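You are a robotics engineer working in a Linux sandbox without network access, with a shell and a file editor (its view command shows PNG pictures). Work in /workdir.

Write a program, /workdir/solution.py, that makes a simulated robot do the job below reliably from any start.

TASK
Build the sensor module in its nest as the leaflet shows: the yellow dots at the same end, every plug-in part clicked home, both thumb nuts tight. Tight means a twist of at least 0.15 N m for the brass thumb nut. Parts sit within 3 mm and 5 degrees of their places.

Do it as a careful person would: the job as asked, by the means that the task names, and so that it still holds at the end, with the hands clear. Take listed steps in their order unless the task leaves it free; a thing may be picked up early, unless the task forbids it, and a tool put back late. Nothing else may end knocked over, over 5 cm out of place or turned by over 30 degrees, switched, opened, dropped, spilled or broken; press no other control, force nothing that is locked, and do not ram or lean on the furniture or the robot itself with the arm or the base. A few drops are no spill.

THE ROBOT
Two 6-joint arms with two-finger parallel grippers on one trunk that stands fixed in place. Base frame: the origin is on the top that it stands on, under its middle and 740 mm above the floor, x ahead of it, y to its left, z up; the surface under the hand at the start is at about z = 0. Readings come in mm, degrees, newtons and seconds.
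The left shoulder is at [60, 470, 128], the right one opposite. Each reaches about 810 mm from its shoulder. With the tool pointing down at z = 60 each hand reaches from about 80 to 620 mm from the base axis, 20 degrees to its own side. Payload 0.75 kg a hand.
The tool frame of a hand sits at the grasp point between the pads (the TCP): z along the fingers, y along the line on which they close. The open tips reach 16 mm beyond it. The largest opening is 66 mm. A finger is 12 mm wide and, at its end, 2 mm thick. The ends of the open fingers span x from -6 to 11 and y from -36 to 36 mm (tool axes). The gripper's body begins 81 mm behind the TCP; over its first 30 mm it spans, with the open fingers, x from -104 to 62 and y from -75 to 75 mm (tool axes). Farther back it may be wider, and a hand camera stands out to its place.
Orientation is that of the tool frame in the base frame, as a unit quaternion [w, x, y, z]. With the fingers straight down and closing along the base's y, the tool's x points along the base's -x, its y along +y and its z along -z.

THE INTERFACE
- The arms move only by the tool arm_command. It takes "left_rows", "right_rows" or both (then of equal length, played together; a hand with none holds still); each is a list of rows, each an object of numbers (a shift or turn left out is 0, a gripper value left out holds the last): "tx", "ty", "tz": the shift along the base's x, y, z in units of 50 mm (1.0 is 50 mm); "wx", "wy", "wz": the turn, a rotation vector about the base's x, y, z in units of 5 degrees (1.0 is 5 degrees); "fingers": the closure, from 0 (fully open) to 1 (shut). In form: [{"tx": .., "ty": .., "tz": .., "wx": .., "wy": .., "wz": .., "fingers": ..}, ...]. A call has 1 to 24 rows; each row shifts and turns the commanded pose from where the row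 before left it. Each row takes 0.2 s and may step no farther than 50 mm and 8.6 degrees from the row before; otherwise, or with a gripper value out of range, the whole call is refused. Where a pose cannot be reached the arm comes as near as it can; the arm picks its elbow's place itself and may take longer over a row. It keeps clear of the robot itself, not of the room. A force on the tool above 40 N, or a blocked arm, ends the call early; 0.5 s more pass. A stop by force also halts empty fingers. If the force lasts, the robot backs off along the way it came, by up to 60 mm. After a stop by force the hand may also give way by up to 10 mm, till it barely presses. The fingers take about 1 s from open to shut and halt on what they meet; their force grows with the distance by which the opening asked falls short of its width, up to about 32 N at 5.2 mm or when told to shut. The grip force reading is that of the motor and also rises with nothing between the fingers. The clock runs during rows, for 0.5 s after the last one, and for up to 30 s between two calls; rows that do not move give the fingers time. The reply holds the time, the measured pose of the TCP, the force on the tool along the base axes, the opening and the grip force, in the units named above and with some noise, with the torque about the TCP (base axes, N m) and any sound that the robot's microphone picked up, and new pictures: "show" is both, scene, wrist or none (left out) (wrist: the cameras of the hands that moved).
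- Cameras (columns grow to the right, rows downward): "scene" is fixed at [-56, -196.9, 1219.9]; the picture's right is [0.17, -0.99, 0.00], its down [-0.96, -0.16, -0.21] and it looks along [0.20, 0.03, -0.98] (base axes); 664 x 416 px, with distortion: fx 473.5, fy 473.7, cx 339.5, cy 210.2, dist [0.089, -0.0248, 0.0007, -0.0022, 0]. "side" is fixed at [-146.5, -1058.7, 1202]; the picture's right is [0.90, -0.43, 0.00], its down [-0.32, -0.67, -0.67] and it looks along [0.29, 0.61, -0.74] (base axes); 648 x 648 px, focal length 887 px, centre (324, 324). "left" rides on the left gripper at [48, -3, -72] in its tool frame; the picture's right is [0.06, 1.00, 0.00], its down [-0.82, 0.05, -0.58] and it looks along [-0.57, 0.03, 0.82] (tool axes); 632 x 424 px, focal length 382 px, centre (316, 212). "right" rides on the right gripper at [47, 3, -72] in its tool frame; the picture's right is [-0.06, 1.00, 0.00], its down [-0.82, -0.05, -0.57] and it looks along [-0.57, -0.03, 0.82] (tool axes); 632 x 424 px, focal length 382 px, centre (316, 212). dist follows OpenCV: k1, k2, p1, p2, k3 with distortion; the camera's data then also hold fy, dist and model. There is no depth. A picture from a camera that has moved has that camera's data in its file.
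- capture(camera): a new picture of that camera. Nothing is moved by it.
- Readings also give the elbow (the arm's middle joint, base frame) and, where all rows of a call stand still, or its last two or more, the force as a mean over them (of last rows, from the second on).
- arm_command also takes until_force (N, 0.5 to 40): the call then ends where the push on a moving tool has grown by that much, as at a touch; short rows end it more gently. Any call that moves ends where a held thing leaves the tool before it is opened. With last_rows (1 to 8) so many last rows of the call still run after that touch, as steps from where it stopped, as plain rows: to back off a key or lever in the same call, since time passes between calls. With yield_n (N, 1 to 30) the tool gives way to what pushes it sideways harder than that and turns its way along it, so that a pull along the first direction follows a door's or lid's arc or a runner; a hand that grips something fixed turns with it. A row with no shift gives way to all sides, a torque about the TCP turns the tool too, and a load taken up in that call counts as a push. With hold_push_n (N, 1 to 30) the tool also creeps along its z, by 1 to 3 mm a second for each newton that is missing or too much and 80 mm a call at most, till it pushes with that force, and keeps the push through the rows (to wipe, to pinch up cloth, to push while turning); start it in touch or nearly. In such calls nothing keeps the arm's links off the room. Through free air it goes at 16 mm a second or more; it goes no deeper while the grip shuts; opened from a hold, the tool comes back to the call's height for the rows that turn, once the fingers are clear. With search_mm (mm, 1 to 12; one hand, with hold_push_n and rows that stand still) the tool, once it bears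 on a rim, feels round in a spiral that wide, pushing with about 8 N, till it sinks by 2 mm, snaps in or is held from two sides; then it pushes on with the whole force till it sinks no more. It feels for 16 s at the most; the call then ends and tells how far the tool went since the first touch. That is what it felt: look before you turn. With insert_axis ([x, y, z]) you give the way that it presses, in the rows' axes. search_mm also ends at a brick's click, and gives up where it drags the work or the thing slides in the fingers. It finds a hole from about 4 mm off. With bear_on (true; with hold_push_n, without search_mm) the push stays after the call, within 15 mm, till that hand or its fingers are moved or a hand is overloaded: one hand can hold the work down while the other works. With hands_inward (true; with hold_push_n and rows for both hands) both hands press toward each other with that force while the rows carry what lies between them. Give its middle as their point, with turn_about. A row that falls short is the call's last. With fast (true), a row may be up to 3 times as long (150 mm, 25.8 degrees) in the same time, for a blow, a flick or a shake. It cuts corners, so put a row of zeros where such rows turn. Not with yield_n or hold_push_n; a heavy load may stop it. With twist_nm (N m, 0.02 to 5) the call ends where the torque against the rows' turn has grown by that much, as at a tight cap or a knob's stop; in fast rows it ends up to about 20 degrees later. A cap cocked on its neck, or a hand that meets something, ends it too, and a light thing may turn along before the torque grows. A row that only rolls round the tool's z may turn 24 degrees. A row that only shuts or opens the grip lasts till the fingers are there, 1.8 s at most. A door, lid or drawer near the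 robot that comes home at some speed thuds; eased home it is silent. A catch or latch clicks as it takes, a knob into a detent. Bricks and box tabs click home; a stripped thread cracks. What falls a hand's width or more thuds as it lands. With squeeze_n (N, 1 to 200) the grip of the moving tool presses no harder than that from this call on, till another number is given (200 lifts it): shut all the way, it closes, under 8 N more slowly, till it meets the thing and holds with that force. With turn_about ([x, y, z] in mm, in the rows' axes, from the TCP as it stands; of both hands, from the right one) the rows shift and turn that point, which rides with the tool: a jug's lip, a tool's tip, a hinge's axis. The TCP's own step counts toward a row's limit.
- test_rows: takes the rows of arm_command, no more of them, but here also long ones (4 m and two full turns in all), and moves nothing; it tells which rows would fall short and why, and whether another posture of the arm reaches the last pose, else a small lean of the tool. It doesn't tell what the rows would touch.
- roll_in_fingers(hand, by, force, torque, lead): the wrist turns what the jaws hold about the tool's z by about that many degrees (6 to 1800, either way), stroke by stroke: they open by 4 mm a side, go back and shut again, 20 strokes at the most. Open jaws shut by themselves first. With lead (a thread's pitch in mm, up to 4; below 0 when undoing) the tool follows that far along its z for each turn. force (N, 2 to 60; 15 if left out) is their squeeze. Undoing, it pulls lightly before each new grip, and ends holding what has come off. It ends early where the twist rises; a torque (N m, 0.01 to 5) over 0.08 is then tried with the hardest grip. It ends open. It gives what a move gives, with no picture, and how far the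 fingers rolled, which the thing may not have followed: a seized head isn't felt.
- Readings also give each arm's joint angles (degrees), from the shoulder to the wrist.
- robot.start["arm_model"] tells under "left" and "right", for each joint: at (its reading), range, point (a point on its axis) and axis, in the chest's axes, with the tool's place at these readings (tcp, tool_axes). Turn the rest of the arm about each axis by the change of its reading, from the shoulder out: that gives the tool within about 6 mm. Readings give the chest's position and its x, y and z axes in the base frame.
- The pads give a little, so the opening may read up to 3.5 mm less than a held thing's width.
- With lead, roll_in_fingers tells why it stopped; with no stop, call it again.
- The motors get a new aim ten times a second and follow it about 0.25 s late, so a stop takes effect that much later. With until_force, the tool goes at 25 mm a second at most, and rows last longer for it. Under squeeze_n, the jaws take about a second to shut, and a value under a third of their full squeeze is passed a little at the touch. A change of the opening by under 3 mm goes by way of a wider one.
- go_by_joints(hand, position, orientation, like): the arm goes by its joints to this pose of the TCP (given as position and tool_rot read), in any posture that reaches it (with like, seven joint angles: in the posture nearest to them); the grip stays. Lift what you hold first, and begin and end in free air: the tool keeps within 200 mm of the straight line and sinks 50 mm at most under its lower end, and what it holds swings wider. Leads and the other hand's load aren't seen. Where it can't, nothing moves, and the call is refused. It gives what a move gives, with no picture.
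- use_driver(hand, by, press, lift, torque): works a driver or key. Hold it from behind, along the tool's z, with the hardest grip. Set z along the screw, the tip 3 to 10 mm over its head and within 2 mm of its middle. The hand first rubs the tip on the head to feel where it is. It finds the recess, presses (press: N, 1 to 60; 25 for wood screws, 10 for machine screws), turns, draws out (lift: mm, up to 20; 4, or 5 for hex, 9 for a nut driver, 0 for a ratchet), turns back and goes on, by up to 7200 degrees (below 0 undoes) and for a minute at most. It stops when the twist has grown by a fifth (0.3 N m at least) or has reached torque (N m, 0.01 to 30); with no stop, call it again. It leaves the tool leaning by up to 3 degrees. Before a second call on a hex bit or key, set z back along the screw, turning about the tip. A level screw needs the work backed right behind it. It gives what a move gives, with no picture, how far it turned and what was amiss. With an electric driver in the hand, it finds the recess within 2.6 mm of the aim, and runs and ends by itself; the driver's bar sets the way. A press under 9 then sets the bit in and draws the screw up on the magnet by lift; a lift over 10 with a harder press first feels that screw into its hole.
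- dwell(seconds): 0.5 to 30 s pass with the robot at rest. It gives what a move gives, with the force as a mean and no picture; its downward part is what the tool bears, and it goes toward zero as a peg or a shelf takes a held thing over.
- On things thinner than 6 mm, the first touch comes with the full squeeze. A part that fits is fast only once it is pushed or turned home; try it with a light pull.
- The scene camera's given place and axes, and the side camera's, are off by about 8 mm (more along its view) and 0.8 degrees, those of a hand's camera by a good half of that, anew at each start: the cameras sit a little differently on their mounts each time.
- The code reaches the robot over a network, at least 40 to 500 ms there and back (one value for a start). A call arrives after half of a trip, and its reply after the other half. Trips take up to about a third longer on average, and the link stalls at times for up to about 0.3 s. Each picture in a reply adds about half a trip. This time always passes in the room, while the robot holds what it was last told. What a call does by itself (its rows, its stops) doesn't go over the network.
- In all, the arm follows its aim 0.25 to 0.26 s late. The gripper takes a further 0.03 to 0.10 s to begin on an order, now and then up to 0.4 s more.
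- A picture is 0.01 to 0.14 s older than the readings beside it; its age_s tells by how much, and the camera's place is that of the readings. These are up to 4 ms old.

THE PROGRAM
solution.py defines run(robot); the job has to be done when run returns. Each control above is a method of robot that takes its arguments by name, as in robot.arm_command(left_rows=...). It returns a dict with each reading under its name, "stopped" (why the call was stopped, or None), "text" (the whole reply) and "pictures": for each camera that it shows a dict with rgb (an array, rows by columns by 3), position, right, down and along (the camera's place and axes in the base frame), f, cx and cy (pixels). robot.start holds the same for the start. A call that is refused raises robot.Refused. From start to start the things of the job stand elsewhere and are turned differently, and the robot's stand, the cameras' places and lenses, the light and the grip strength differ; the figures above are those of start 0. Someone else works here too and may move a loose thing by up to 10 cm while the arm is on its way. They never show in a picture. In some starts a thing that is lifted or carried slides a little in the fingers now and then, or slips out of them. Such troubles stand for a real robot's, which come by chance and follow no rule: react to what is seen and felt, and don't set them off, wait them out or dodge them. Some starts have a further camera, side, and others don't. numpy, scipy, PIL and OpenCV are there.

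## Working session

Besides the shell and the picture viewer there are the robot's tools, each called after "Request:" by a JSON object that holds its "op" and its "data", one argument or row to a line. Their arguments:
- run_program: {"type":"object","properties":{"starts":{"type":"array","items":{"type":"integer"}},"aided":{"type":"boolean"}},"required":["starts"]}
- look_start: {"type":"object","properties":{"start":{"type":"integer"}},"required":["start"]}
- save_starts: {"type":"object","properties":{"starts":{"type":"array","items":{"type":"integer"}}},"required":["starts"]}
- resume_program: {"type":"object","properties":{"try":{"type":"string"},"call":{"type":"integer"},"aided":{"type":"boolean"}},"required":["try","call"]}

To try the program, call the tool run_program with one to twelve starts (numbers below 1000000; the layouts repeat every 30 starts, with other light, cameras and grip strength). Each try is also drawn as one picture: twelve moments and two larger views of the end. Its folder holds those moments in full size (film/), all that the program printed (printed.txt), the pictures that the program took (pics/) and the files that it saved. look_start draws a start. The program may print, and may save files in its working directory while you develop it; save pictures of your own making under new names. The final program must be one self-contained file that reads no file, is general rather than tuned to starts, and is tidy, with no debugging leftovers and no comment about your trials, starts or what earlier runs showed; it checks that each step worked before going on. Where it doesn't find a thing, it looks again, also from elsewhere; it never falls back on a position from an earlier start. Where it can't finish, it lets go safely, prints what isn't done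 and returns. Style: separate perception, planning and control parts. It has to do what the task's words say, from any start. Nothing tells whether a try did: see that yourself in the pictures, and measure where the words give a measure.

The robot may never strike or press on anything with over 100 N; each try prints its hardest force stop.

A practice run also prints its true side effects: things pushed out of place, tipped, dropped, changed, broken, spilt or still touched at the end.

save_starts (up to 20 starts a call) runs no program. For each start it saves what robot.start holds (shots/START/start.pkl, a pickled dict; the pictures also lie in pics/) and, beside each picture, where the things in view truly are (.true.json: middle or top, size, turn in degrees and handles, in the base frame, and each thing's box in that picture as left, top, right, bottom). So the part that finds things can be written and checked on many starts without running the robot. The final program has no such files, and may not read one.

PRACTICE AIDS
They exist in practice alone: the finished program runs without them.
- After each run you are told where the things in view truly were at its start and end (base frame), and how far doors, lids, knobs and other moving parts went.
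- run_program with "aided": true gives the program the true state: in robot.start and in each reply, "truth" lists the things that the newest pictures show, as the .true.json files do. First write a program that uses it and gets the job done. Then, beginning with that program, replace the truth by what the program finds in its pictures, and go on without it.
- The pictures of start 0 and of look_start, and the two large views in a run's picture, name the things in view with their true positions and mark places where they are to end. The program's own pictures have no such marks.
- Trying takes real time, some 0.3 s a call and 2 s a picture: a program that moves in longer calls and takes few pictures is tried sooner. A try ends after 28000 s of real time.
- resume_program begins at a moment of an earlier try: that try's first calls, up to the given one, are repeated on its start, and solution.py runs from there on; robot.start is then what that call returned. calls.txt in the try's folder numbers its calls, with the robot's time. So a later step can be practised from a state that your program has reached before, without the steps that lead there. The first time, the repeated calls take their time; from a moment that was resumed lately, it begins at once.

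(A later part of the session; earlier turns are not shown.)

```bash
cd /workdir; wc -l src/*; cat mk.sh; cat dev/cfg.py; cat dev/drive.py
```

```text
   100 src/a_geometry.py
   122 src/b1_solid.py
   146 src/b2_models.py
   215 src/c1_fit.py
    99 src/c2_hand.py
   113 src/c3_layout.py
    38 src/c4_calibration.py
   145 src/c5_parts.py
    62 src/c5b_held.py
    65 src/c6_bench.py
    84 src/d1_kinematics.py
   145 src/d2_clearance.py
   238 src/d3_grasps.py
   164 src/e1_arm.py
   188 src/f1_look.py
   123 src/f2_handle.py
   196 src/f3_fit.py
    91 src/g_job.py
  2334 total
#!/bin/bash
cd /workdir; python3 - "$@" <<'P'
import sys,glob
parts=[open(f).read().rstrip('\n') for f in sorted(glob.glob('src/*.py'))+sys.argv[1:]]
open('solution.py','w').write('\n\n\n'.join(parts)+'\n')
compile(open('solution.py').read(),'s','exec')
P
RESUME={}
STEPS=lambda s,S:s
LIMIT=7
def run(robot):
    S=int(os.getcwd().split('start')[-1]);cfg={};exec(open('/workdir/dev/cfg.py').read(),globals(),cfg)
    if robot.start['clock']>0: m=restore(robot,'/workdir/runs/'+cfg['RESUME'][S]);m.steps=cfg.get('RSTEPS',lambda s,S:s)(m.steps,S);sv=lambda s:None
    else: m=Job(Tap(robot));m.steps=cfg['STEPS'](m.steps,S);sv=Job.survey
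    JOB[0]=m;TILT[0]=cfg.get('TILT',{}).get(S,0);LIMIT[0]=cfg.get('LIMIT',4);Job.survey=lambda s:None
    try:
        sv(m)
        while m.steps:
            try: m.build()
            except LookupError as e:
                say('SKIP',m.steps[0].kind,e);print('SKIP',m.steps[0].kind,e)
                if m.steps.pop(0).kind in('board','cover'): break
        m.finish();say('DONE',f'real{time.time()-T0:.0f}')
    except Exception as e: say(traceback.format_exc());print(repr(e),'left',[s.kind for s in m.steps])
```

```bash
cd /workdir; cat src/f3_fit.py src/g_job.py
```

```text
# =============================================================================
# Control: putting parts in their seats
# =============================================================================

TIGHT = 0.15
LONG_STROKE, SHORT_STROKE, STROKES_TO_SEAT = 64.0, 40.0, 36
WIDE_GRIP, LIGHT_GRIP, FULL_GRIP = fingers_row(NUT_WIDTH + 6), fingers_row(NUT_WIDTH - 3.5), fingers_row(0)
# where to try for a seat, from the place that the picture gives: along and across the module
TRIALS = ((0, 0), (0, 0), (1.5, 0), (-1.5, 0), (0, 1.5), (0, -1.5), (3, 0), (-3, 0))
# parts that hide their seats when held, and from how high the empty hand looks at those beforehand
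HIDING = {"board": 70, "cover": 80, "nut": 45}
MOST_LEAN = 3.8


def height_over(arm, home):
    return arm.tool[2, 3] - home[2, 3]


def distance_aside(arm, home):
    return norm((arm.tool - home)[:2, 3])


def plumb(arm, home, height):
    """The pose at a height over `home`, but sideways where the tool is now."""
    return shifted(home, (arm.tool - home)[:3, 3] * [1, 1, 0] + Z * height)


class Fitter(Handler):
    """Puts the held part in its seat; `home` is always the tool's pose with the part seated."""

    def sight(self, shot, seat):
        """The pose of a seat as it shows in a picture."""
        base = self.bench.built_in(seat.on)
        others = [*self.bench.things, *[self.held] * (self.held is not None)]
        pivot = pose((base.frame @ seat.frame)[:3, 3])
        fit = fit_thing(shot.view(), base, (2, 2, 1, 0.4, 0.4, 0.6), others, pivot, (16, 8, 4))
        if fit.support < 0.2:
            raise Setback(f"the place of the {seat.kind} isn't seen")
        return fit.frame @ seat.frame

    def line_up(self, shot, move, seat):
        """Finds `home`, if the part still sits so in the fingers that it can be put in."""
        seated = self.tool_for(self.bench.built_in(seat.on).frame @ seat.frame, shot.tool)
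        astray = difference(seated, move.give.tool)
        if norm(astray[3:]) > 20 or astray[2] < -4 \
                or self.terrain().room(shifted(seated, Z * 2), move.give.width, move.give.width + 4) < 0:
            raise Setback(f"the {seat.kind} has shifted too far in the fingers")
        return self.tool_for(move.goal, shot.tool)

    def enter(self, arm, home, seat):
        """Lowers the part; where it bears on a rim, rubs it lightly in a spiral. Tells if it went in."""
        plugged = seat.on == "board"
        deep, inside = max(seat.entry - 9, 0 if plugged else -1), seat.entry - (2.8 if plugged else 4.8)
        self.reach(arm, shifted(home, Z * np.clip(height_over(arm, home), seat.entry + 1, seat.entry + 2.5)))
        arm.trace([(shifted(home, Z * height), 0) for height in np.linspace(seat.entry, deep, 4)])
        if height_over(arm, home) > inside:
            centre, radius = plumb(arm, home, height_over(arm, home) - 1.5), 2.2 if plugged else 3.0
            spiral = [shifted(centre, radius * min(0.3 + k / 10, 1) * turn(Z * 45 * k)[:, 0]) for k in range(17)]
            arm.trace([(tool, 1.0) for tool in [*spiral, centre]] + [(plumb(arm, home, deep), 0)] * 2)
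        if not self.still_holding():
            raise Setback(f"the {seat.kind} has slipped")
        return height_over(arm, home) < inside and distance_aside(arm, home) < 4.3

    def press(self, arm, home):
        """Presses the part into its socket harder and harder, till it snaps; not hard if it stays as high as the rim."""
        start = plumb(arm, home, 0)
        for force in (4, 7, 10, 13, 17):
            if "snap" in arm.heard or distance_aside(arm, start) > 3 or force > 10 and height_over(arm, home) > 4.4:
                break
            tool = shifted(start, Z * (height_over(arm, home) - 1.5))
            arm.trace([(tool, force - 1.5), (tool, force)])
        arm.step(arm.tool, free=False)
        return "snap" in arm.heard

    def lower(self, arm, home):
        """Slides the part down its posts or studs; tells if it got to their foot, and not beside them."""
        for _ in range(4):
            arm.trace([(plumb(arm, home, height), 0) for height in np.linspace(height_over(arm, home), -2, 4)[1:]])
            if height_over(arm, home) < 2.5:
                break
        return height_over(arm, home) < 3.6 and distance_aside(arm, home) < 4.3

    def push_home(self, arm, home, seat):
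        """One attempt to seat the held part; a plug-in part is home only once it is heard to snap."""
        arm.heard = ""
        entered = self.enter(arm, home, seat)
        return self.press(arm, home) if seat.on == "board" else entered and self.lower(arm, home)

    def back_off(self, arm, home, seat):
        """Lifts the part for another attempt and looks; only a little if it may be stuck, lest the board come along."""
        height = height_over(arm, home)
        stuck = seat.on == "board" and height > 1
        arm.travel([arm.solve(plumb(arm, home, height + 4 if stuck else seat.entry + 12))], stride=8, rest=1, look=True)
        return arm.shot(), stuck

    def install(self, move, seat):
        """Seats the held part, lets go and makes sure that it is there."""
        arm, thing, stuck = move.give.arm, self.held, False
        shot = self.carry(arm, shifted(self.tool_for(move.goal, move.give.tool), Z * (seat.entry + 12)))
        for aside in TRIALS:
            self.check_grasp(shot)
            if seat.kind not in HIDING and not stuck:
                move.goal = self.sight(shot, seat)
            home = shifted(self.line_up(shot, move, seat), self.bench.built_in(seat.on).frame[:3, :2] @ aside)
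            if self.push_home(arm, home, seat):
                break
            shot, stuck = self.back_off(arm, home, seat)
        else:
            raise Setback(f"the {seat.kind} doesn't go in")
        gripping = arm.tool
        self.let_go(arm, move.give.opening)
        if seat.on == "board":
            self.straighten(arm, gripping, move.give.opening, thing, seat)
        else:
            self.confirm(arm.shot(), thing, nearest_likeness(thing.kind, move.goal, thing.frame))
        self.count_in(thing, seat)

    def confirm(self, shot, thing, goal):
        """Makes sure by a picture that a part is in its seat."""
        fit = fit_thing(shot.view(), thing.at(goal), (2, 2, 1, 1.5, 1.5, 2), self.bench.without(thing))
        miss = difference(fit.frame @ pose(thing.solid.middle), goal @ pose(thing.solid.middle))
        if fit.support < 0.2 or norm(miss[:2]) > 4 or miss[2] > 3:
            raise Setback(f"the {thing.kind} doesn't sit right")

    def straighten(self, arm, gripping, opening, thing, seat):
        """Looks at a part that has snapped in; while it leans, grips it again and rocks it upright."""
        for vigour in (1.0, 1.5, 2.0):
            shot = arm.shot()
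            thing.frame = self.sight(shot, seat)
            fit, lean = lean_in_socket(shot.view(), thing, self.bench.without(thing))
            if abs(lean) < MOST_LEAN or fit.support < 0.25:
                return
            pivot = thing.frame @ pose(Z * NOSE / 2)
            self.reach(arm, gripping, 0.7, 2)
            arm.grip(0.0)
            tools = [pivot @ pose(rotation=turn(Y * -lean * vigour * share)) @ inverse(pivot) @ arm.tool for share in (0.5, 1, 1)]
            arm.trace([(tool, 3.0) for tool in tools])
            arm.step(arm.tool, free=False)
            self.lift_off(arm, opening)

    def count_in(self, thing, seat):
        """Notes a part as built in."""
        base = self.bench.built_in(seat.on)
        self.held, self.hold.arm.heard = None, ""
        self.bench.loose = [other for other in self.bench.loose if other is not thing]
        if seat.kind == "cover":
            self.bench.built = [Thing("module", base.frame)]
        elif seat.on == "board":
            base.solid = Solid(base.solid.pieces + moved(thing.solid.pieces, seat.frame[:3, 3]))
        else:
            self.bench.built.append(Thing(thing.kind, base.frame @ seat.frame))

    def tighten(self, seat):
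        """Runs a nut down its stud, then turns it with a full grip until its twist has twice stopped the hand."""
        while seat.stops < 2:
            arm, tool = self.straddle(seat)
            self.run_down(arm, tool, seat)
            self.pull_up(arm, tool, seat)
            self.free_hand()
        self.bench.built[-1].frame[2, 3] = NUT_SEAT

    def straddle(self, seat):
        """Puts the open fingers of a hand round the nut on a stud; returns the arm and its tool's pose."""
        module = self.bench.built_in(seat.on).frame
        place = (module @ seat.frame)[:3, 3]
        arms = sorted(self.arms, key=lambda arm: arm is not self.active)
        arm, tool = screwing_pose(arms, place, place - module[:3, 3])
        self.hover(arm, shifted(tool, Z * 45), opening=NUT_WIDTH + 10, rest=1, look=True)
        tool = shifted(tool, (self.sight(arm.shot(), seat)[:3, 3] - place) * [1, 1, 0])
        self.reach(arm, shifted(tool, Z * 20), 0.8, 2)
        self.reach(arm, tool, 0.7, 2)
        return arm, tool

    def run_down(self, arm, tool, seat):
        """Makes those of the light strokes that are still to be made."""
        while seat.strokes < STROKES_TO_SEAT:
            seat.strokes += 2
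            arm.play([row for _ in range(2) for row in (
                WIDE_GRIP, *arm.rewind_rows(tool, -LONG_STROKE / 2), STILL, LIGHT_GRIP, *arm.roll_rows(LONG_STROKE), STILL)])
            if arm.width < NUT_WIDTH - 3.4:
                raise Setback("the fingers lost the nut")

    def pull_up(self, arm, tool, seat):
        """Turns the nut till its twist stops the hand; as that eases the hand back, firm strokes follow."""
        def regrip():
            return [WIDE_GRIP, *arm.rewind_rows(tool @ pose(-2.5 * X), -SHORT_STROKE / 2), STILL, STILL, FULL_GRIP]

        for _ in range(20):
            arm.play(regrip())
            if arm.wring(SHORT_STROKE, TIGHT):
                break
        else:
            raise Setback("the nut doesn't get tight")
        seat.stops += 1
        for _ in range(2):
            arm.play([*regrip(), *arm.roll_rows(0.8 * SHORT_STROKE, 12.0), STILL])
# =============================================================================
# The job
# =============================================================================

class Job(Fitter):
    def __init__(self, robot):
        super().__init__(robot)
        self.steps = leaflet_steps()

    def plan(self, thing, takes, seat, straight=True):
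        terrain = self.terrain(thing)
        goal = self.bench.built_in(seat.on).frame @ seat.frame
        return plan_move(self.arms, thing.kind, takes, goal, terrain, free_spots(self.bench, terrain), straight)

    def bring(self, thing, seat, failed):
        """Brings a part to its seat, by way of the bench where it must be grasped anew."""
        for _ in range(4):
            takes = holds(self.arms, thing, self.terrain(thing))
            for key, hold in takes.items():
                hold.cost += 4.0 * sum(key[:2] == other[:2] and abs(wrapped(key[2] - other[2])) < 7 for other in failed)
            move = self.plan(thing, takes, seat)
            if move.final and seat.kind in HIDING:
                self.hover(move.give.arm, shifted(move.give.tool, Z * HIDING[seat.kind]), opening=OPEN, rest=1, look=True)
                move.goal = self.sight(move.give.arm.shot(), seat)
            failed.append(move.take.key)
            self.take(thing, move.take)
            failed.pop()
            if move.final:
                return self.install(move, seat)
            thing = self.put_down(move)
        raise Setback(f"the {thing.kind} doesn't come to rest as planned")

    def recover(self, seat):
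        """Leaves the working hand empty and free; a part that it still holds goes back on the bench."""
        for _ in range(3):
            with contextlib.suppress(Setback, self.robot.Refused):
                self.free_hand()
                if self.held is not None:
                    self.put_down(self.plan(self.held, {self.hold.key: self.hold}, seat, straight=False), checked=False)
                return
        raise LookupError("the hand can't be freed")

    def fill(self, seat):
        """Does one step of the leaflet, trying again after setbacks."""
        failed, awkward = [], []
        for _ in range(10):
            self.active.heard = ""
            try:
                thing = self.find(seat.kind, awkward)
                awkward.append(thing.middle)
                return self.bring(thing, seat, failed)
            except (Setback, self.robot.Refused) as setback:
                print(f"{seat.kind}: {setback}")
                if seat.on == "board" and "snap" in self.active.heard:
                    self.count_in(thing, seat)
                    return self.recover(seat)
                self.recover(seat)
        raise LookupError(f"the {seat.kind} can't be put in")

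    def fasten(self, seat):
        """Tightens a nut that is on its stud, trying again after setbacks."""
        for _ in range(5):
            try:
                return self.tighten(seat)
            except (Setback, self.robot.Refused) as setback:
                print(f"nut: {setback}")
                self.recover(seat)
        raise LookupError("the nut can't be tightened")

    def build(self):
        self.survey()
        while self.steps:
            self.fill(self.steps[0])
            if self.steps[0].kind == "nut":
                self.fasten(self.steps[0])
            self.steps.pop(0)

    def finish(self):
        """Takes the hands clear of the work."""
        with contextlib.suppress(Setback, self.robot.Refused):
            self.free_hand()
            self.fly(self.active, stance(self.active, *PARKED), opening=OPEN)


def run(robot):
    job = Job(robot)
    try:
        job.build()
    except (LookupError, Setback) as trouble:
        print(f"Stopped: {trouble}. Not done: {', '.join(seat.kind for seat in job.steps)}.")
    job.finish()
```

```bash
cd /workdir; cat src/e1_arm.py src/f1_look.py src/f2_handle.py
```

```text
# =============================================================================
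# Control: one arm
# =============================================================================

ROW_KEYS, ROW_UNITS = ("tx", "ty", "tz", "wx", "wy", "wz"), np.array([50.0, 50, 50, 5, 5, 5])
STILL = {"tx": 0.0}


def fingers_row(opening):
    return {"fingers": 1 - min(opening, OPEN) / OPEN}


def rotation_of(quaternion):
    return Rotation.from_quat(np.roll(quaternion, -1)).as_matrix()


class Arm:
    """Moves an arm by its true joint angles, making up for its sag and its joints' friction."""

    SAG = np.array([0, -0.16, -0.095, -0.8, -0.8, 0])
    SAG_BASE = np.array([0, -0.27, 0, 0, 0, 0])
    FRICTION = np.array([0.15, 0.3, 0.35, 0.13, 0.18, 0.15])
    FRICTION_UNDER_LOAD = np.array([0, 0.11, 0, 0, 0, 0])
    STIFFNESS = np.array([0.75, 4.6, 4.0, 0.18, 0.65, 0.18])

    def __init__(self, robot, side):
        self.robot, self.side = robot, side
        self.kinematics = Kinematics(robot.start, side)
        self.offsets, self.bias = np.zeros(6), np.zeros(6)
        self.command, self.gain, self.heard = None, np.ones(3, np.float32), ""
        self.take(robot.start)
        self.given_mount = self.mount = inverse(self.read_pose()) @ camera_frame(self.reply["pictures"][side])

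    def take(self, reply):
        """Keeps a reply's readings; the tool's place is read more finely than the joints are."""
        self.reply, self.width = reply, reply[self.side + "_width"]
        joints = np.array(reply[self.side + "_joint angles"])[JOINTS]
        levers = self.kinematics.jacobian(joints)[:3]
        miss = reply[self.side + "_position"] - self.kinematics.forward(joints)[:3, 3]
        self.reading = joints + levers.T @ np.linalg.solve(levers @ levers.T + 3 * np.eye(3), miss)

    def read_pose(self):
        return pose(self.reply[self.side + "_position"], rotation_of(self.reply[self.side + "_tool_rot"]))

    @property
    def joints(self):
        return self.reading + self.offsets

    @property
    def tool(self):
        return self.kinematics.forward(self.joints)

    def solve(self, tool):
        joints = self.kinematics.solve(tool, reserve=0.0)
        if joints is None:
            raise Setback(f"the {self.side} arm can't reach {tool[:3, 3].round()}")
        return joints

    def shot(self):
        """The newest picture of the hand's camera."""
        if self.side not in (self.reply.get("pictures") or {}):
            self.play([STILL], look=True)
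        return Shot(self, self.reply["pictures"][self.side], self.reading, self.width)

    def anchor(self):
        """Gives the arm a commanded pose that is known here; the hand must be in free air."""
        command = self.aim(self.joints, 0)
        target = self.kinematics.forward(command)
        orientation = np.roll(Rotation.from_matrix(target[:3, :3]).as_quat(), 1)
        self.take(self.robot.go_by_joints(hand=self.side, position=target[:3, 3].tolist(),
                                          orientation=orientation.tolist(), like=self.reply[self.side + "_joint angles"]))
        self.command, self.bias = command, np.zeros(6)

    def aim(self, joints, ways, force=None):
        """The command that brings the joints there, moving the given ways and exerting a force."""
        weight = self.kinematics.weight(joints)
        command = joints - self.offsets + self.bias + self.SAG_BASE + self.SAG * weight
        if force is not None:
            torques = np.degrees(self.kinematics.jacobian(joints)[:3].T @ force) / 1000
            command = command + torques / self.STIFFNESS
        return command + ways * (self.FRICTION + self.FRICTION_UNDER_LOAD * np.abs(weight))

    def rows_to(self, commands, stride):
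        rows, last = [], self.command
        for command in commands:
            for count in itertools.count(1):
                frames = [self.kinematics.forward(joints) for joints in np.linspace(last, command, count + 1)]
                steps = [difference(after, before) for before, after in zip(frames, frames[1:])]
                if all(norm(step[:3]) <= stride and norm(step[3:]) <= 8.4 for step in steps):
                    break
            rows += [dict(zip(ROW_KEYS, (step / ROW_UNITS).tolist())) for step in steps]
            last = command
        return rows

    def play(self, rows, look=False, **options):
        """Plays rows and notes what is heard meanwhile."""
        for first in range(0, len(rows), 24):
            show = "wrist" if look and first + 24 >= len(rows) else "none"
            self.take(self.robot.arm_command(**{self.side + "_rows": rows[first:first + 24]}, show=show, **options))
            self.heard += "".join(line for line in self.reply["text"].splitlines() if line.startswith("heard"))
            if self.reply["stopped"] or "out of reach" in self.reply["text"]:
                self.command = None
                raise Setback(f"the {self.side} arm stopped: {self.reply['stopped'] or 'out of reach'}")

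    def send(self, commands, opening=None, stride=48.0, rest=0, **options):
        rows = self.rows_to(commands, stride) + [STILL] * rest
        if opening is not None:
            rows[0] = {**rows[0], **fingers_row(opening)}
        self.command = commands[-1]
        self.play(rows, **options)

    def travel(self, path, **options):
        """Follows a path of joint angles."""
        self.bias = np.zeros(6)
        ways = np.sign(np.diff([self.joints, *path], axis=0))
        self.send([self.aim(joints, way) for joints, way in zip(path, ways)], **options)

    def step(self, target, force=None, free=True, **options):
        """A short, exact move: joints that are there already get their command midway in their friction."""
        joints = self.solve(target)
        ways = np.sign(joints - self.joints) * (np.abs(joints - self.joints) > 0.03)
        middle = (self.joints + joints) / 2
        self.send([self.aim(middle, ways, force), self.aim(joints, ways, force)], **options)
        self.bias += 0.5 * free * np.abs(ways) * (joints - self.joints).clip(-0.5, 0.5)

    def trace(self, stations, **options):
        """Leads the tool through poses, a row for each, pressing down with the force given for each."""
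        path = [self.joints] + [self.solve(tool) for tool, _ in stations]
        ways, commands = np.zeros(6), []
        for before, joints, (_, force) in zip(path, path[1:], stations):
            ways = np.where(np.abs(joints - before) > 0.03, np.sign(joints - before), ways)
            commands.append(self.aim(joints, ways, -Z * force))
        self.send(commands, **options)

    def roll_rows(self, angle, stride=23.5):
        """Rows that turn the hand about its own axis and nothing else."""
        count = int(abs(angle) / stride) + 1
        axis = self.kinematics.forward(self.reading if self.command is None else self.command)[:3, 2]
        if self.command is not None:
            self.command = self.command + np.r_[np.zeros(5), angle * self.kinematics.signs[5]]
        return [dict(zip(ROW_KEYS[3:], (axis * angle / count / ROW_UNITS[3:]).tolist()))] * count

    def rewind_rows(self, tool, angle):
        """Rows that roll the hand to an angle from a pose; they centre it there anew if its command is known."""
        if self.command is None:
            return self.roll_rows(wrapped(heading(self.tool[:3, 0]) - heading(tool[:3, 0])) + angle)
        joints = self.solve(tool)
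        command = self.aim(joints, 0.5 * np.sign(joints - self.joints))
        roll, command[5] = (command[5] - self.command[5]) * self.kinematics.signs[5], self.command[5]
        rows, self.command = self.rows_to([command], 48.0), command
        return rows + self.roll_rows(roll + angle)

    def wring(self, angle, torque):
        """Turns the hand slowly about its own axis; tells whether the torque against it grew by so much."""
        try:
            self.play(self.roll_rows(angle, 6.0), twist_nm=torque)
        except Setback:
            if "torque grew" not in self.reply["text"]:
                raise
            return True
        return False

    def grip(self, opening, **options):
        self.play([fingers_row(opening)], **options)
# =============================================================================
# Control: moving over the bench and looking at it
# =============================================================================

NOTHING = np.zeros((0, 3))
# the camera's distance from the waist, its bearing (outward is positive), its height and the tool's lean
PARKED = (210, 25, 380, -10)
SWEEP = ((150, 40, 380, -16), (250, 22, 385, -12), (250, -8, 385, -12), (150, -22, 380, -16),
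         (270, -38, 380, -12), (290, -66, 375, -12), (150, -85, 380, -16))


def stance(arm, radius, bearing, height, lean):
    shoulder = arm.kinematics.shoulder
    bearing *= np.sign(shoulder[1])
    rotation = tool_down(bearing, lean)
    eye = shoulder * [1, 1, 0] + radius * turn(Z * bearing)[:, 0] + height * Z
    return arm.solve(pose(eye - rotation @ arm.given_mount[:3, 3], rotation))


class Mover:
    """Leads one arm at a time over the bench while the other waits out of the way."""

    def __init__(self, robot):
        self.robot = robot
        self.arms = [Arm(robot, side) for side in ("left", "right")]
        self.bench = Bench(self.arms)
        self.active = None

    def terrain(self, *without):
        return Terrain(self.bench.without(*without), self.bench.clutter)

    def use(self, arm):
        """Makes this the working arm."""
        if self.active is not None and self.active is not arm:
            self.fly(self.active, stance(self.active, *PARKED))
        self.active = arm

    def fly(self, arm, joints, then=(), terrain=None, carried=NOTHING, **options):
        """Lifts the hand and takes it by a free way to a raised posture, and on from there."""
        if arm.command is None:
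            arm.anchor()
        raised = overhead(arm.kinematics, arm.tool, carried)
        path = [raised] * 2 if arm.kinematics.forward(raised)[2, 3] > arm.tool[2, 3] + 3 else []
        path += route(arm.kinematics, raised, joints, terrain or self.terrain(), carried)
        arm.travel(path + list(then), **options)

    def hover(self, arm, tool, carried=NOTHING, **options):
        """Brings the hand down to a pose from straight above it."""
        self.use(arm)
        above = overhead(arm.kinematics, tool, carried, 15.0)
        self.fly(arm, above, [above, arm.solve(tool)], carried=carried, **options)

    def look_at(self, target, distance, arms=None, **wishes):
        """A picture of a place by the first of the arms that can look at it, or None."""
        terrain = self.terrain()
        arms = arms or sorted(self.arms, key=lambda arm: norm(target - arm.kinematics.shoulder) - 120 * (arm is self.active))
        for arm in arms:
            joints = viewpoint(arm, np.asarray(target, float), distance, terrain, **wishes)
            if joints is not None:
                self.use(arm)
                self.fly(arm, joints, terrain=terrain, opening=OPEN, rest=1, look=True)
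                return arm.shot()
        return None

    def sweep(self, arm, more=0):
        """Pictures of an arm's side of the bench from high above."""
        shots = []
        self.use(arm)
        self.fly(arm, stance(arm, *PARKED), opening=OPEN)
        for radius, bearing, height, lean in SWEEP:
            arm.travel([stance(arm, radius, bearing + more, height, lean)], rest=1, look=True)
            shots.append(arm.shot())
        return shots

    def survey(self):
        """Gets to know the cameras, the joints' zeros and where everything lies."""
        for arm in self.arms:
            arm.anchor()
            arm.travel([stance(arm, *PARKED)])
        shots = []
        for arm in self.arms:
            shots += self.sweep(arm)
            calibrate_camera(arm, shots[-len(SWEEP):])
        views = [shot.view() for shot in shots]
        fit, view = find_large("nest", views)
        if fit.support < 0.3:
            raise Setback("the nest wasn't found")
        calibration = Calibration(self.arms)
        calibration.add(shots[views.index(view)], fit)
        calibration.solve()
        self.calibrate(calibration, shots)
        views = [shot.view() for shot in shots]
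        for kind in ("tray", "board", "cover"):
            self.bench.note_large(kind, views)
        self.bench.note_ground(views)
        self.bench.note_parts(views)

    def calibrate(self, calibration, shots):
        """Adds views of the nest, with the wrists turned this way and that."""
        def take_in(shot):
            view, nest = shot.view(), Thing("nest", calibration.nest)
            if angle_between(view.eye - nest.middle, Z) < 48 and coverage(view, nest) > 0.5:
                fit = locate(view, nest, reach=90)
                if fit.support > 0.45:
                    calibration.add(shot, fit)
                    calibration.solve()

        for shot in shots:
            take_in(shot)
        for arm in self.arms[::-1]:
            near_end = np.sign((arm.kinematics.shoulder - calibration.nest[:3, 3]) @ calibration.nest[:3, 0])
            for along, distance, spin in ((40, 330, 0), (0, 300, 90), (50, 290, -90)):
                shot = self.look_at(apply(calibration.nest, (near_end * along, 0, 20)), distance, [arm], spin=spin)
                if shot is not None:
                    take_in(shot)
                    shots.append(shot)
        for arm in self.arms:
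            arm.kinematics.limits += arm.offsets[:, None]
        self.bench.fixtures.append(Thing("plate", calibration.nest))
        self.bench.built.append(Thing("housing", calibration.nest))

    def inspect(self, thing):
        """Looks at a loose thing from near by; returns it as it is found there, or None."""
        shot = self.look_at(thing.middle, 330 if thing.kind in LARGE else 230)
        self.bench.loose.remove(thing)
        if shot is None:
            return None
        view = shot.view()
        if thing.kind in LARGE:
            fit = locate(view, thing, self.bench.things, 40, (8, 8, 5, 4, 4, 5) if thing.kind == "board" else RESTING)
            self.bench.loose += [thing.at(fit.frame)] if fit.support > 0.35 else []
        for other in self.bench.large:
            if other.kind in ("tray", "mast") and other.distance(thing.middle)[0] < 40:
                fit = fit_thing(view, other, (4, 4, 0.3, 0.1, 0.1, 2), self.bench.things, reaches=(16, 8, 4))
                other.frame = levelled(fit.frame) if fit.support > 0.3 else other.frame
        self.bench.note_parts([view])
        same = [other for other in self.bench.of_kind(thing.kind) if norm(other.middle - thing.middle) < 25]
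        if not same and thing.kind not in LARGE and not any(other.distance(thing.middle)[0] < 3 for other in self.bench.loose):
            fit = fit_thing(view, thing, LEANING, self.bench.things)
            same = [thing.at(fit.frame)] if fit.support > 0.45 else []
            self.bench.loose += same
        return min(same, key=lambda other: norm(other.middle - thing.middle), default=None)

    def look_around(self, kind, place):
        """Looks for a thing that has left a place; tells whether one more of its kind is known now."""
        known, views = len(self.bench.of_kind(kind)), []
        for spin in (0, 90, -90):
            shot = self.look_at(place * [1, 1, 0], 390, spin=spin)
            if shot is not None:
                views.append(shot.view())
                if kind in LARGE:
                    self.bench.note_large(kind, views)
                self.bench.note_parts(views[-1:])
            if len(self.bench.of_kind(kind)) > known:
                return True
        return False

    def look_everywhere(self, more):
        """Forgets the loose things and finds them anew, also close to the arms' bases and the mast."""
        views = []
        for arm in sorted(self.arms, key=lambda arm: arm is not self.active):
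            base = arm.kinematics.shoulder * [1, 1, 0]
            nooks = [base * [1, 0.15, 0], *(base + 120 * turn(Z * (bearing + more))[:, 0] for bearing in (-70, 0, 70))]
            shots = self.sweep(arm, more) + [self.look_at(nook, 330, [arm]) for nook in nooks]
            views += [shot.view() for shot in shots if shot is not None]
        self.bench.loose = self.bench.of_kind("tray")
        for kind in ("tray", "board", "cover"):
            if self.bench.built_in(kind) is None:
                self.bench.note_large(kind, views)
        self.bench.note_parts(views)

    def find(self, kind, awkward=()):
        """A loose thing of a kind, freshly seen from near by; those at awkward places are left for last."""
        def reluctance(thing):
            return thing.doubt + min(thing.seen_from, 1000) / 2000 + sum(norm(thing.middle - place) < 15 for place in awkward)

        for more in (8, -8, None):
            for _ in range(6):
                if not self.bench.of_kind(kind):
                    break
                thing = min(self.bench.of_kind(kind), key=reluctance)
                found = self.inspect(thing)
                if found is not None:
                    return found
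                self.look_around(kind, thing.middle)
            if more is not None:
                self.look_everywhere(more)
        raise LookupError(f"no {kind} is to be seen")
# =============================================================================
# Control: taking parts, carrying them and putting them down
# =============================================================================

class Handler(Mover):
    """Handles one part at a time; `grasp` is the pose of the held part in the tool frame."""

    def __init__(self, robot):
        super().__init__(robot)
        self.held = self.hold = self.grasp = self.imprint = None

    def reach(self, arm, target, tolerance=0.4, tries=3):
        """Steps to a pose until the readings show it; height counts less than the sideways miss."""
        for _ in range(tries):
            arm.step(target)
            miss = difference(target, arm.tool)
            if norm(miss[:3] * [1, 1, 0.4]) < tolerance and norm(miss[3:]) < 1.5 * tolerance:
                break

    def take(self, thing, hold):
        """Grips a thing and lifts it."""
        arm, way = hold.arm, rising(hold.tool)
        tips = apply(hold.tool, finger_points(hold.width, hold.opening))[:, 2].min()
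        top = apply(thing.frame, GRIPS[thing.kind][0][2])[2] + 5 if thing.kind in LARGE else thing.corners[:, 2].max()
        height = max(top, tips + 10) + 10 + 10 * (thing.kind == "cover") - tips
        self.hover(arm, shifted(hold.tool, way * height), opening=hold.opening, rest=1, look=True)
        fit = refit(arm.shot().view(), thing, self.bench.without(thing))
        if fit.support < 0.3:
            raise Setback(f"the {thing.kind} isn't where it was seen")
        if thing.kind != "cover" or norm(thing.at(fit.frame).middle - thing.middle) > 4:
            frame = nearest_likeness(thing.kind, fit.frame, thing.frame)
            hold, thing.frame = replace(hold, tool=frame @ inverse(thing.frame) @ hold.tool), frame
        tool = settled(hold.tool, hold.width, self.terrain(thing))
        self.reach(arm, shifted(tool, way * (height - 6)), 0.8, 2)
        self.reach(arm, tool, 0.7, 2)
        arm.grip(0.0, look=True)
        if not hold.width - 4.5 < arm.width < hold.width + 2:
            raise Setback(f"the fingers closed to {arm.width:.0f} mm on the {thing.kind}")
        self.held, self.hold, self.grasp = thing, hold, pinched(thing.kind, hold, inverse(arm.tool) @ thing.frame)
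        self.bench.loose.remove(thing)
        thing.frame, thing.light = arm.tool @ self.grasp, 1.0 if thing.kind in LARGE else 0.65
        self.imprint = None if thing.kind in LARGE else Imprint(arm.shot(), thing)
        arm.travel([arm.solve(shifted(tool, way * 30))], stride=12, rest=1, look=True)
        self.check_grasp(arm.shot(), refine=True)

    def still_holding(self):
        return self.hold.arm.width > self.hold.width - 4.5

    def check_grasp(self, shot, refine=False):
        """Measures how the part sits in the fingers."""
        thing, tool = self.held, shot.tool
        motion, likeness = self.imprint.follow(shot) if self.imprint else (np.eye(4), 1.0)
        thing.frame = tool @ motion @ self.grasp
        if refine or not self.imprint:
            fit = fit_in_hand(shot, thing, self.bench.things)
            thing.frame, likeness = fit.frame, likeness if self.imprint else fit.support
        if likeness < 0.2 or not self.still_holding():
            raise Setback(f"the {thing.kind} has slipped")
        self.grasp, self.imprint = inverse(tool) @ thing.frame, self.imprint and Imprint(shot, thing)

    def tool_for(self, goal, like):
        """The tool's pose, near a planned one, that gives the held part a pose."""
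        return nearest_likeness(self.held.kind, goal, like @ self.grasp) @ inverse(self.grasp)

    def load(self):
        """Points on the held part, in the tool frame."""
        return apply(self.grasp, spanned(Thing(self.held.kind, np.eye(4))))

    def carry(self, arm, tool):
        """Takes the held part to a pose of the tool and looks."""
        self.hover(arm, tool, self.load(), rest=1, look=True)
        return arm.shot()

    def lift_off(self, arm, opening):
        """Opens the fingers, lifts them off and looks."""
        arm.grip(opening)
        arm.travel([arm.solve(shifted(arm.tool, rising(arm.tool) * 28))], stride=12, rest=1, look=True)

    def let_go(self, arm, opening):
        """Leaves the held thing where it is, as a loose one."""
        thing, self.held = self.held, None
        thing.frame, thing.light = arm.tool @ self.grasp, 1.0
        self.bench.loose.append(thing)
        self.lift_off(arm, opening)
        return thing

    def tool_on_bench(self, move):
        """The tool's pose that rests the held part on the bench, as nearly in the planned way as the hand can."""
        planned, wanted = move.give.tool, self.tool_for(move.goal, move.give.tool)
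        step = difference(wanted, planned)
        tool = stepped(planned, step * min(15 / (norm(step[3:]) + 1e-6), 1))
        lowest = min(apply(tool, self.load())[:, 2].min(),
                     apply(tool, finger_points(move.give.width, move.give.opening))[:, 2].min() - 0.5)
        return shifted(tool, -Z * lowest)

    def put_down(self, move, checked=True):
        """Stands the held part on the bench."""
        arm = move.give.arm
        shot = self.carry(arm, shifted(self.tool_on_bench(move), Z * 22))
        if checked:
            self.check_grasp(shot)
        tool = self.tool_on_bench(move)
        self.reach(arm, shifted(tool, Z * 4), 0.8, 2)
        arm.step(shifted(tool, -Z * 1.5), free=False)
        thing = self.let_go(arm, move.give.opening)
        thing.frame = nearest_likeness(thing.kind, move.goal, thing.frame)
        return thing

    def free_hand(self):
        """After a setback: lets go of what isn't held properly, notes what has fallen, and lifts the hand."""
        arm = self.active
        if self.held is not None and not self.still_holding():
            thing, self.held = self.held, None
            place = apply(arm.tool @ self.grasp, thing.solid.middle)
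            thing.frame, thing.light = shifted(thing.frame, (place - thing.middle) * [1, 1, 0]), 1.0
            thing.frame = shifted(thing.frame, -Z * thing.corners[:, 2].min())
            self.bench.loose.append(thing)
        if self.held is None and arm.width < OPEN - 5:
            arm.grip(arm.width + 8)
        if arm.command is None:
            with contextlib.suppress(Setback):
                arm.play([{"tz": 0.3}] * int(np.clip((150 - arm.tool[2, 3]) / 15, 1, 5)))
            arm.anchor()
```

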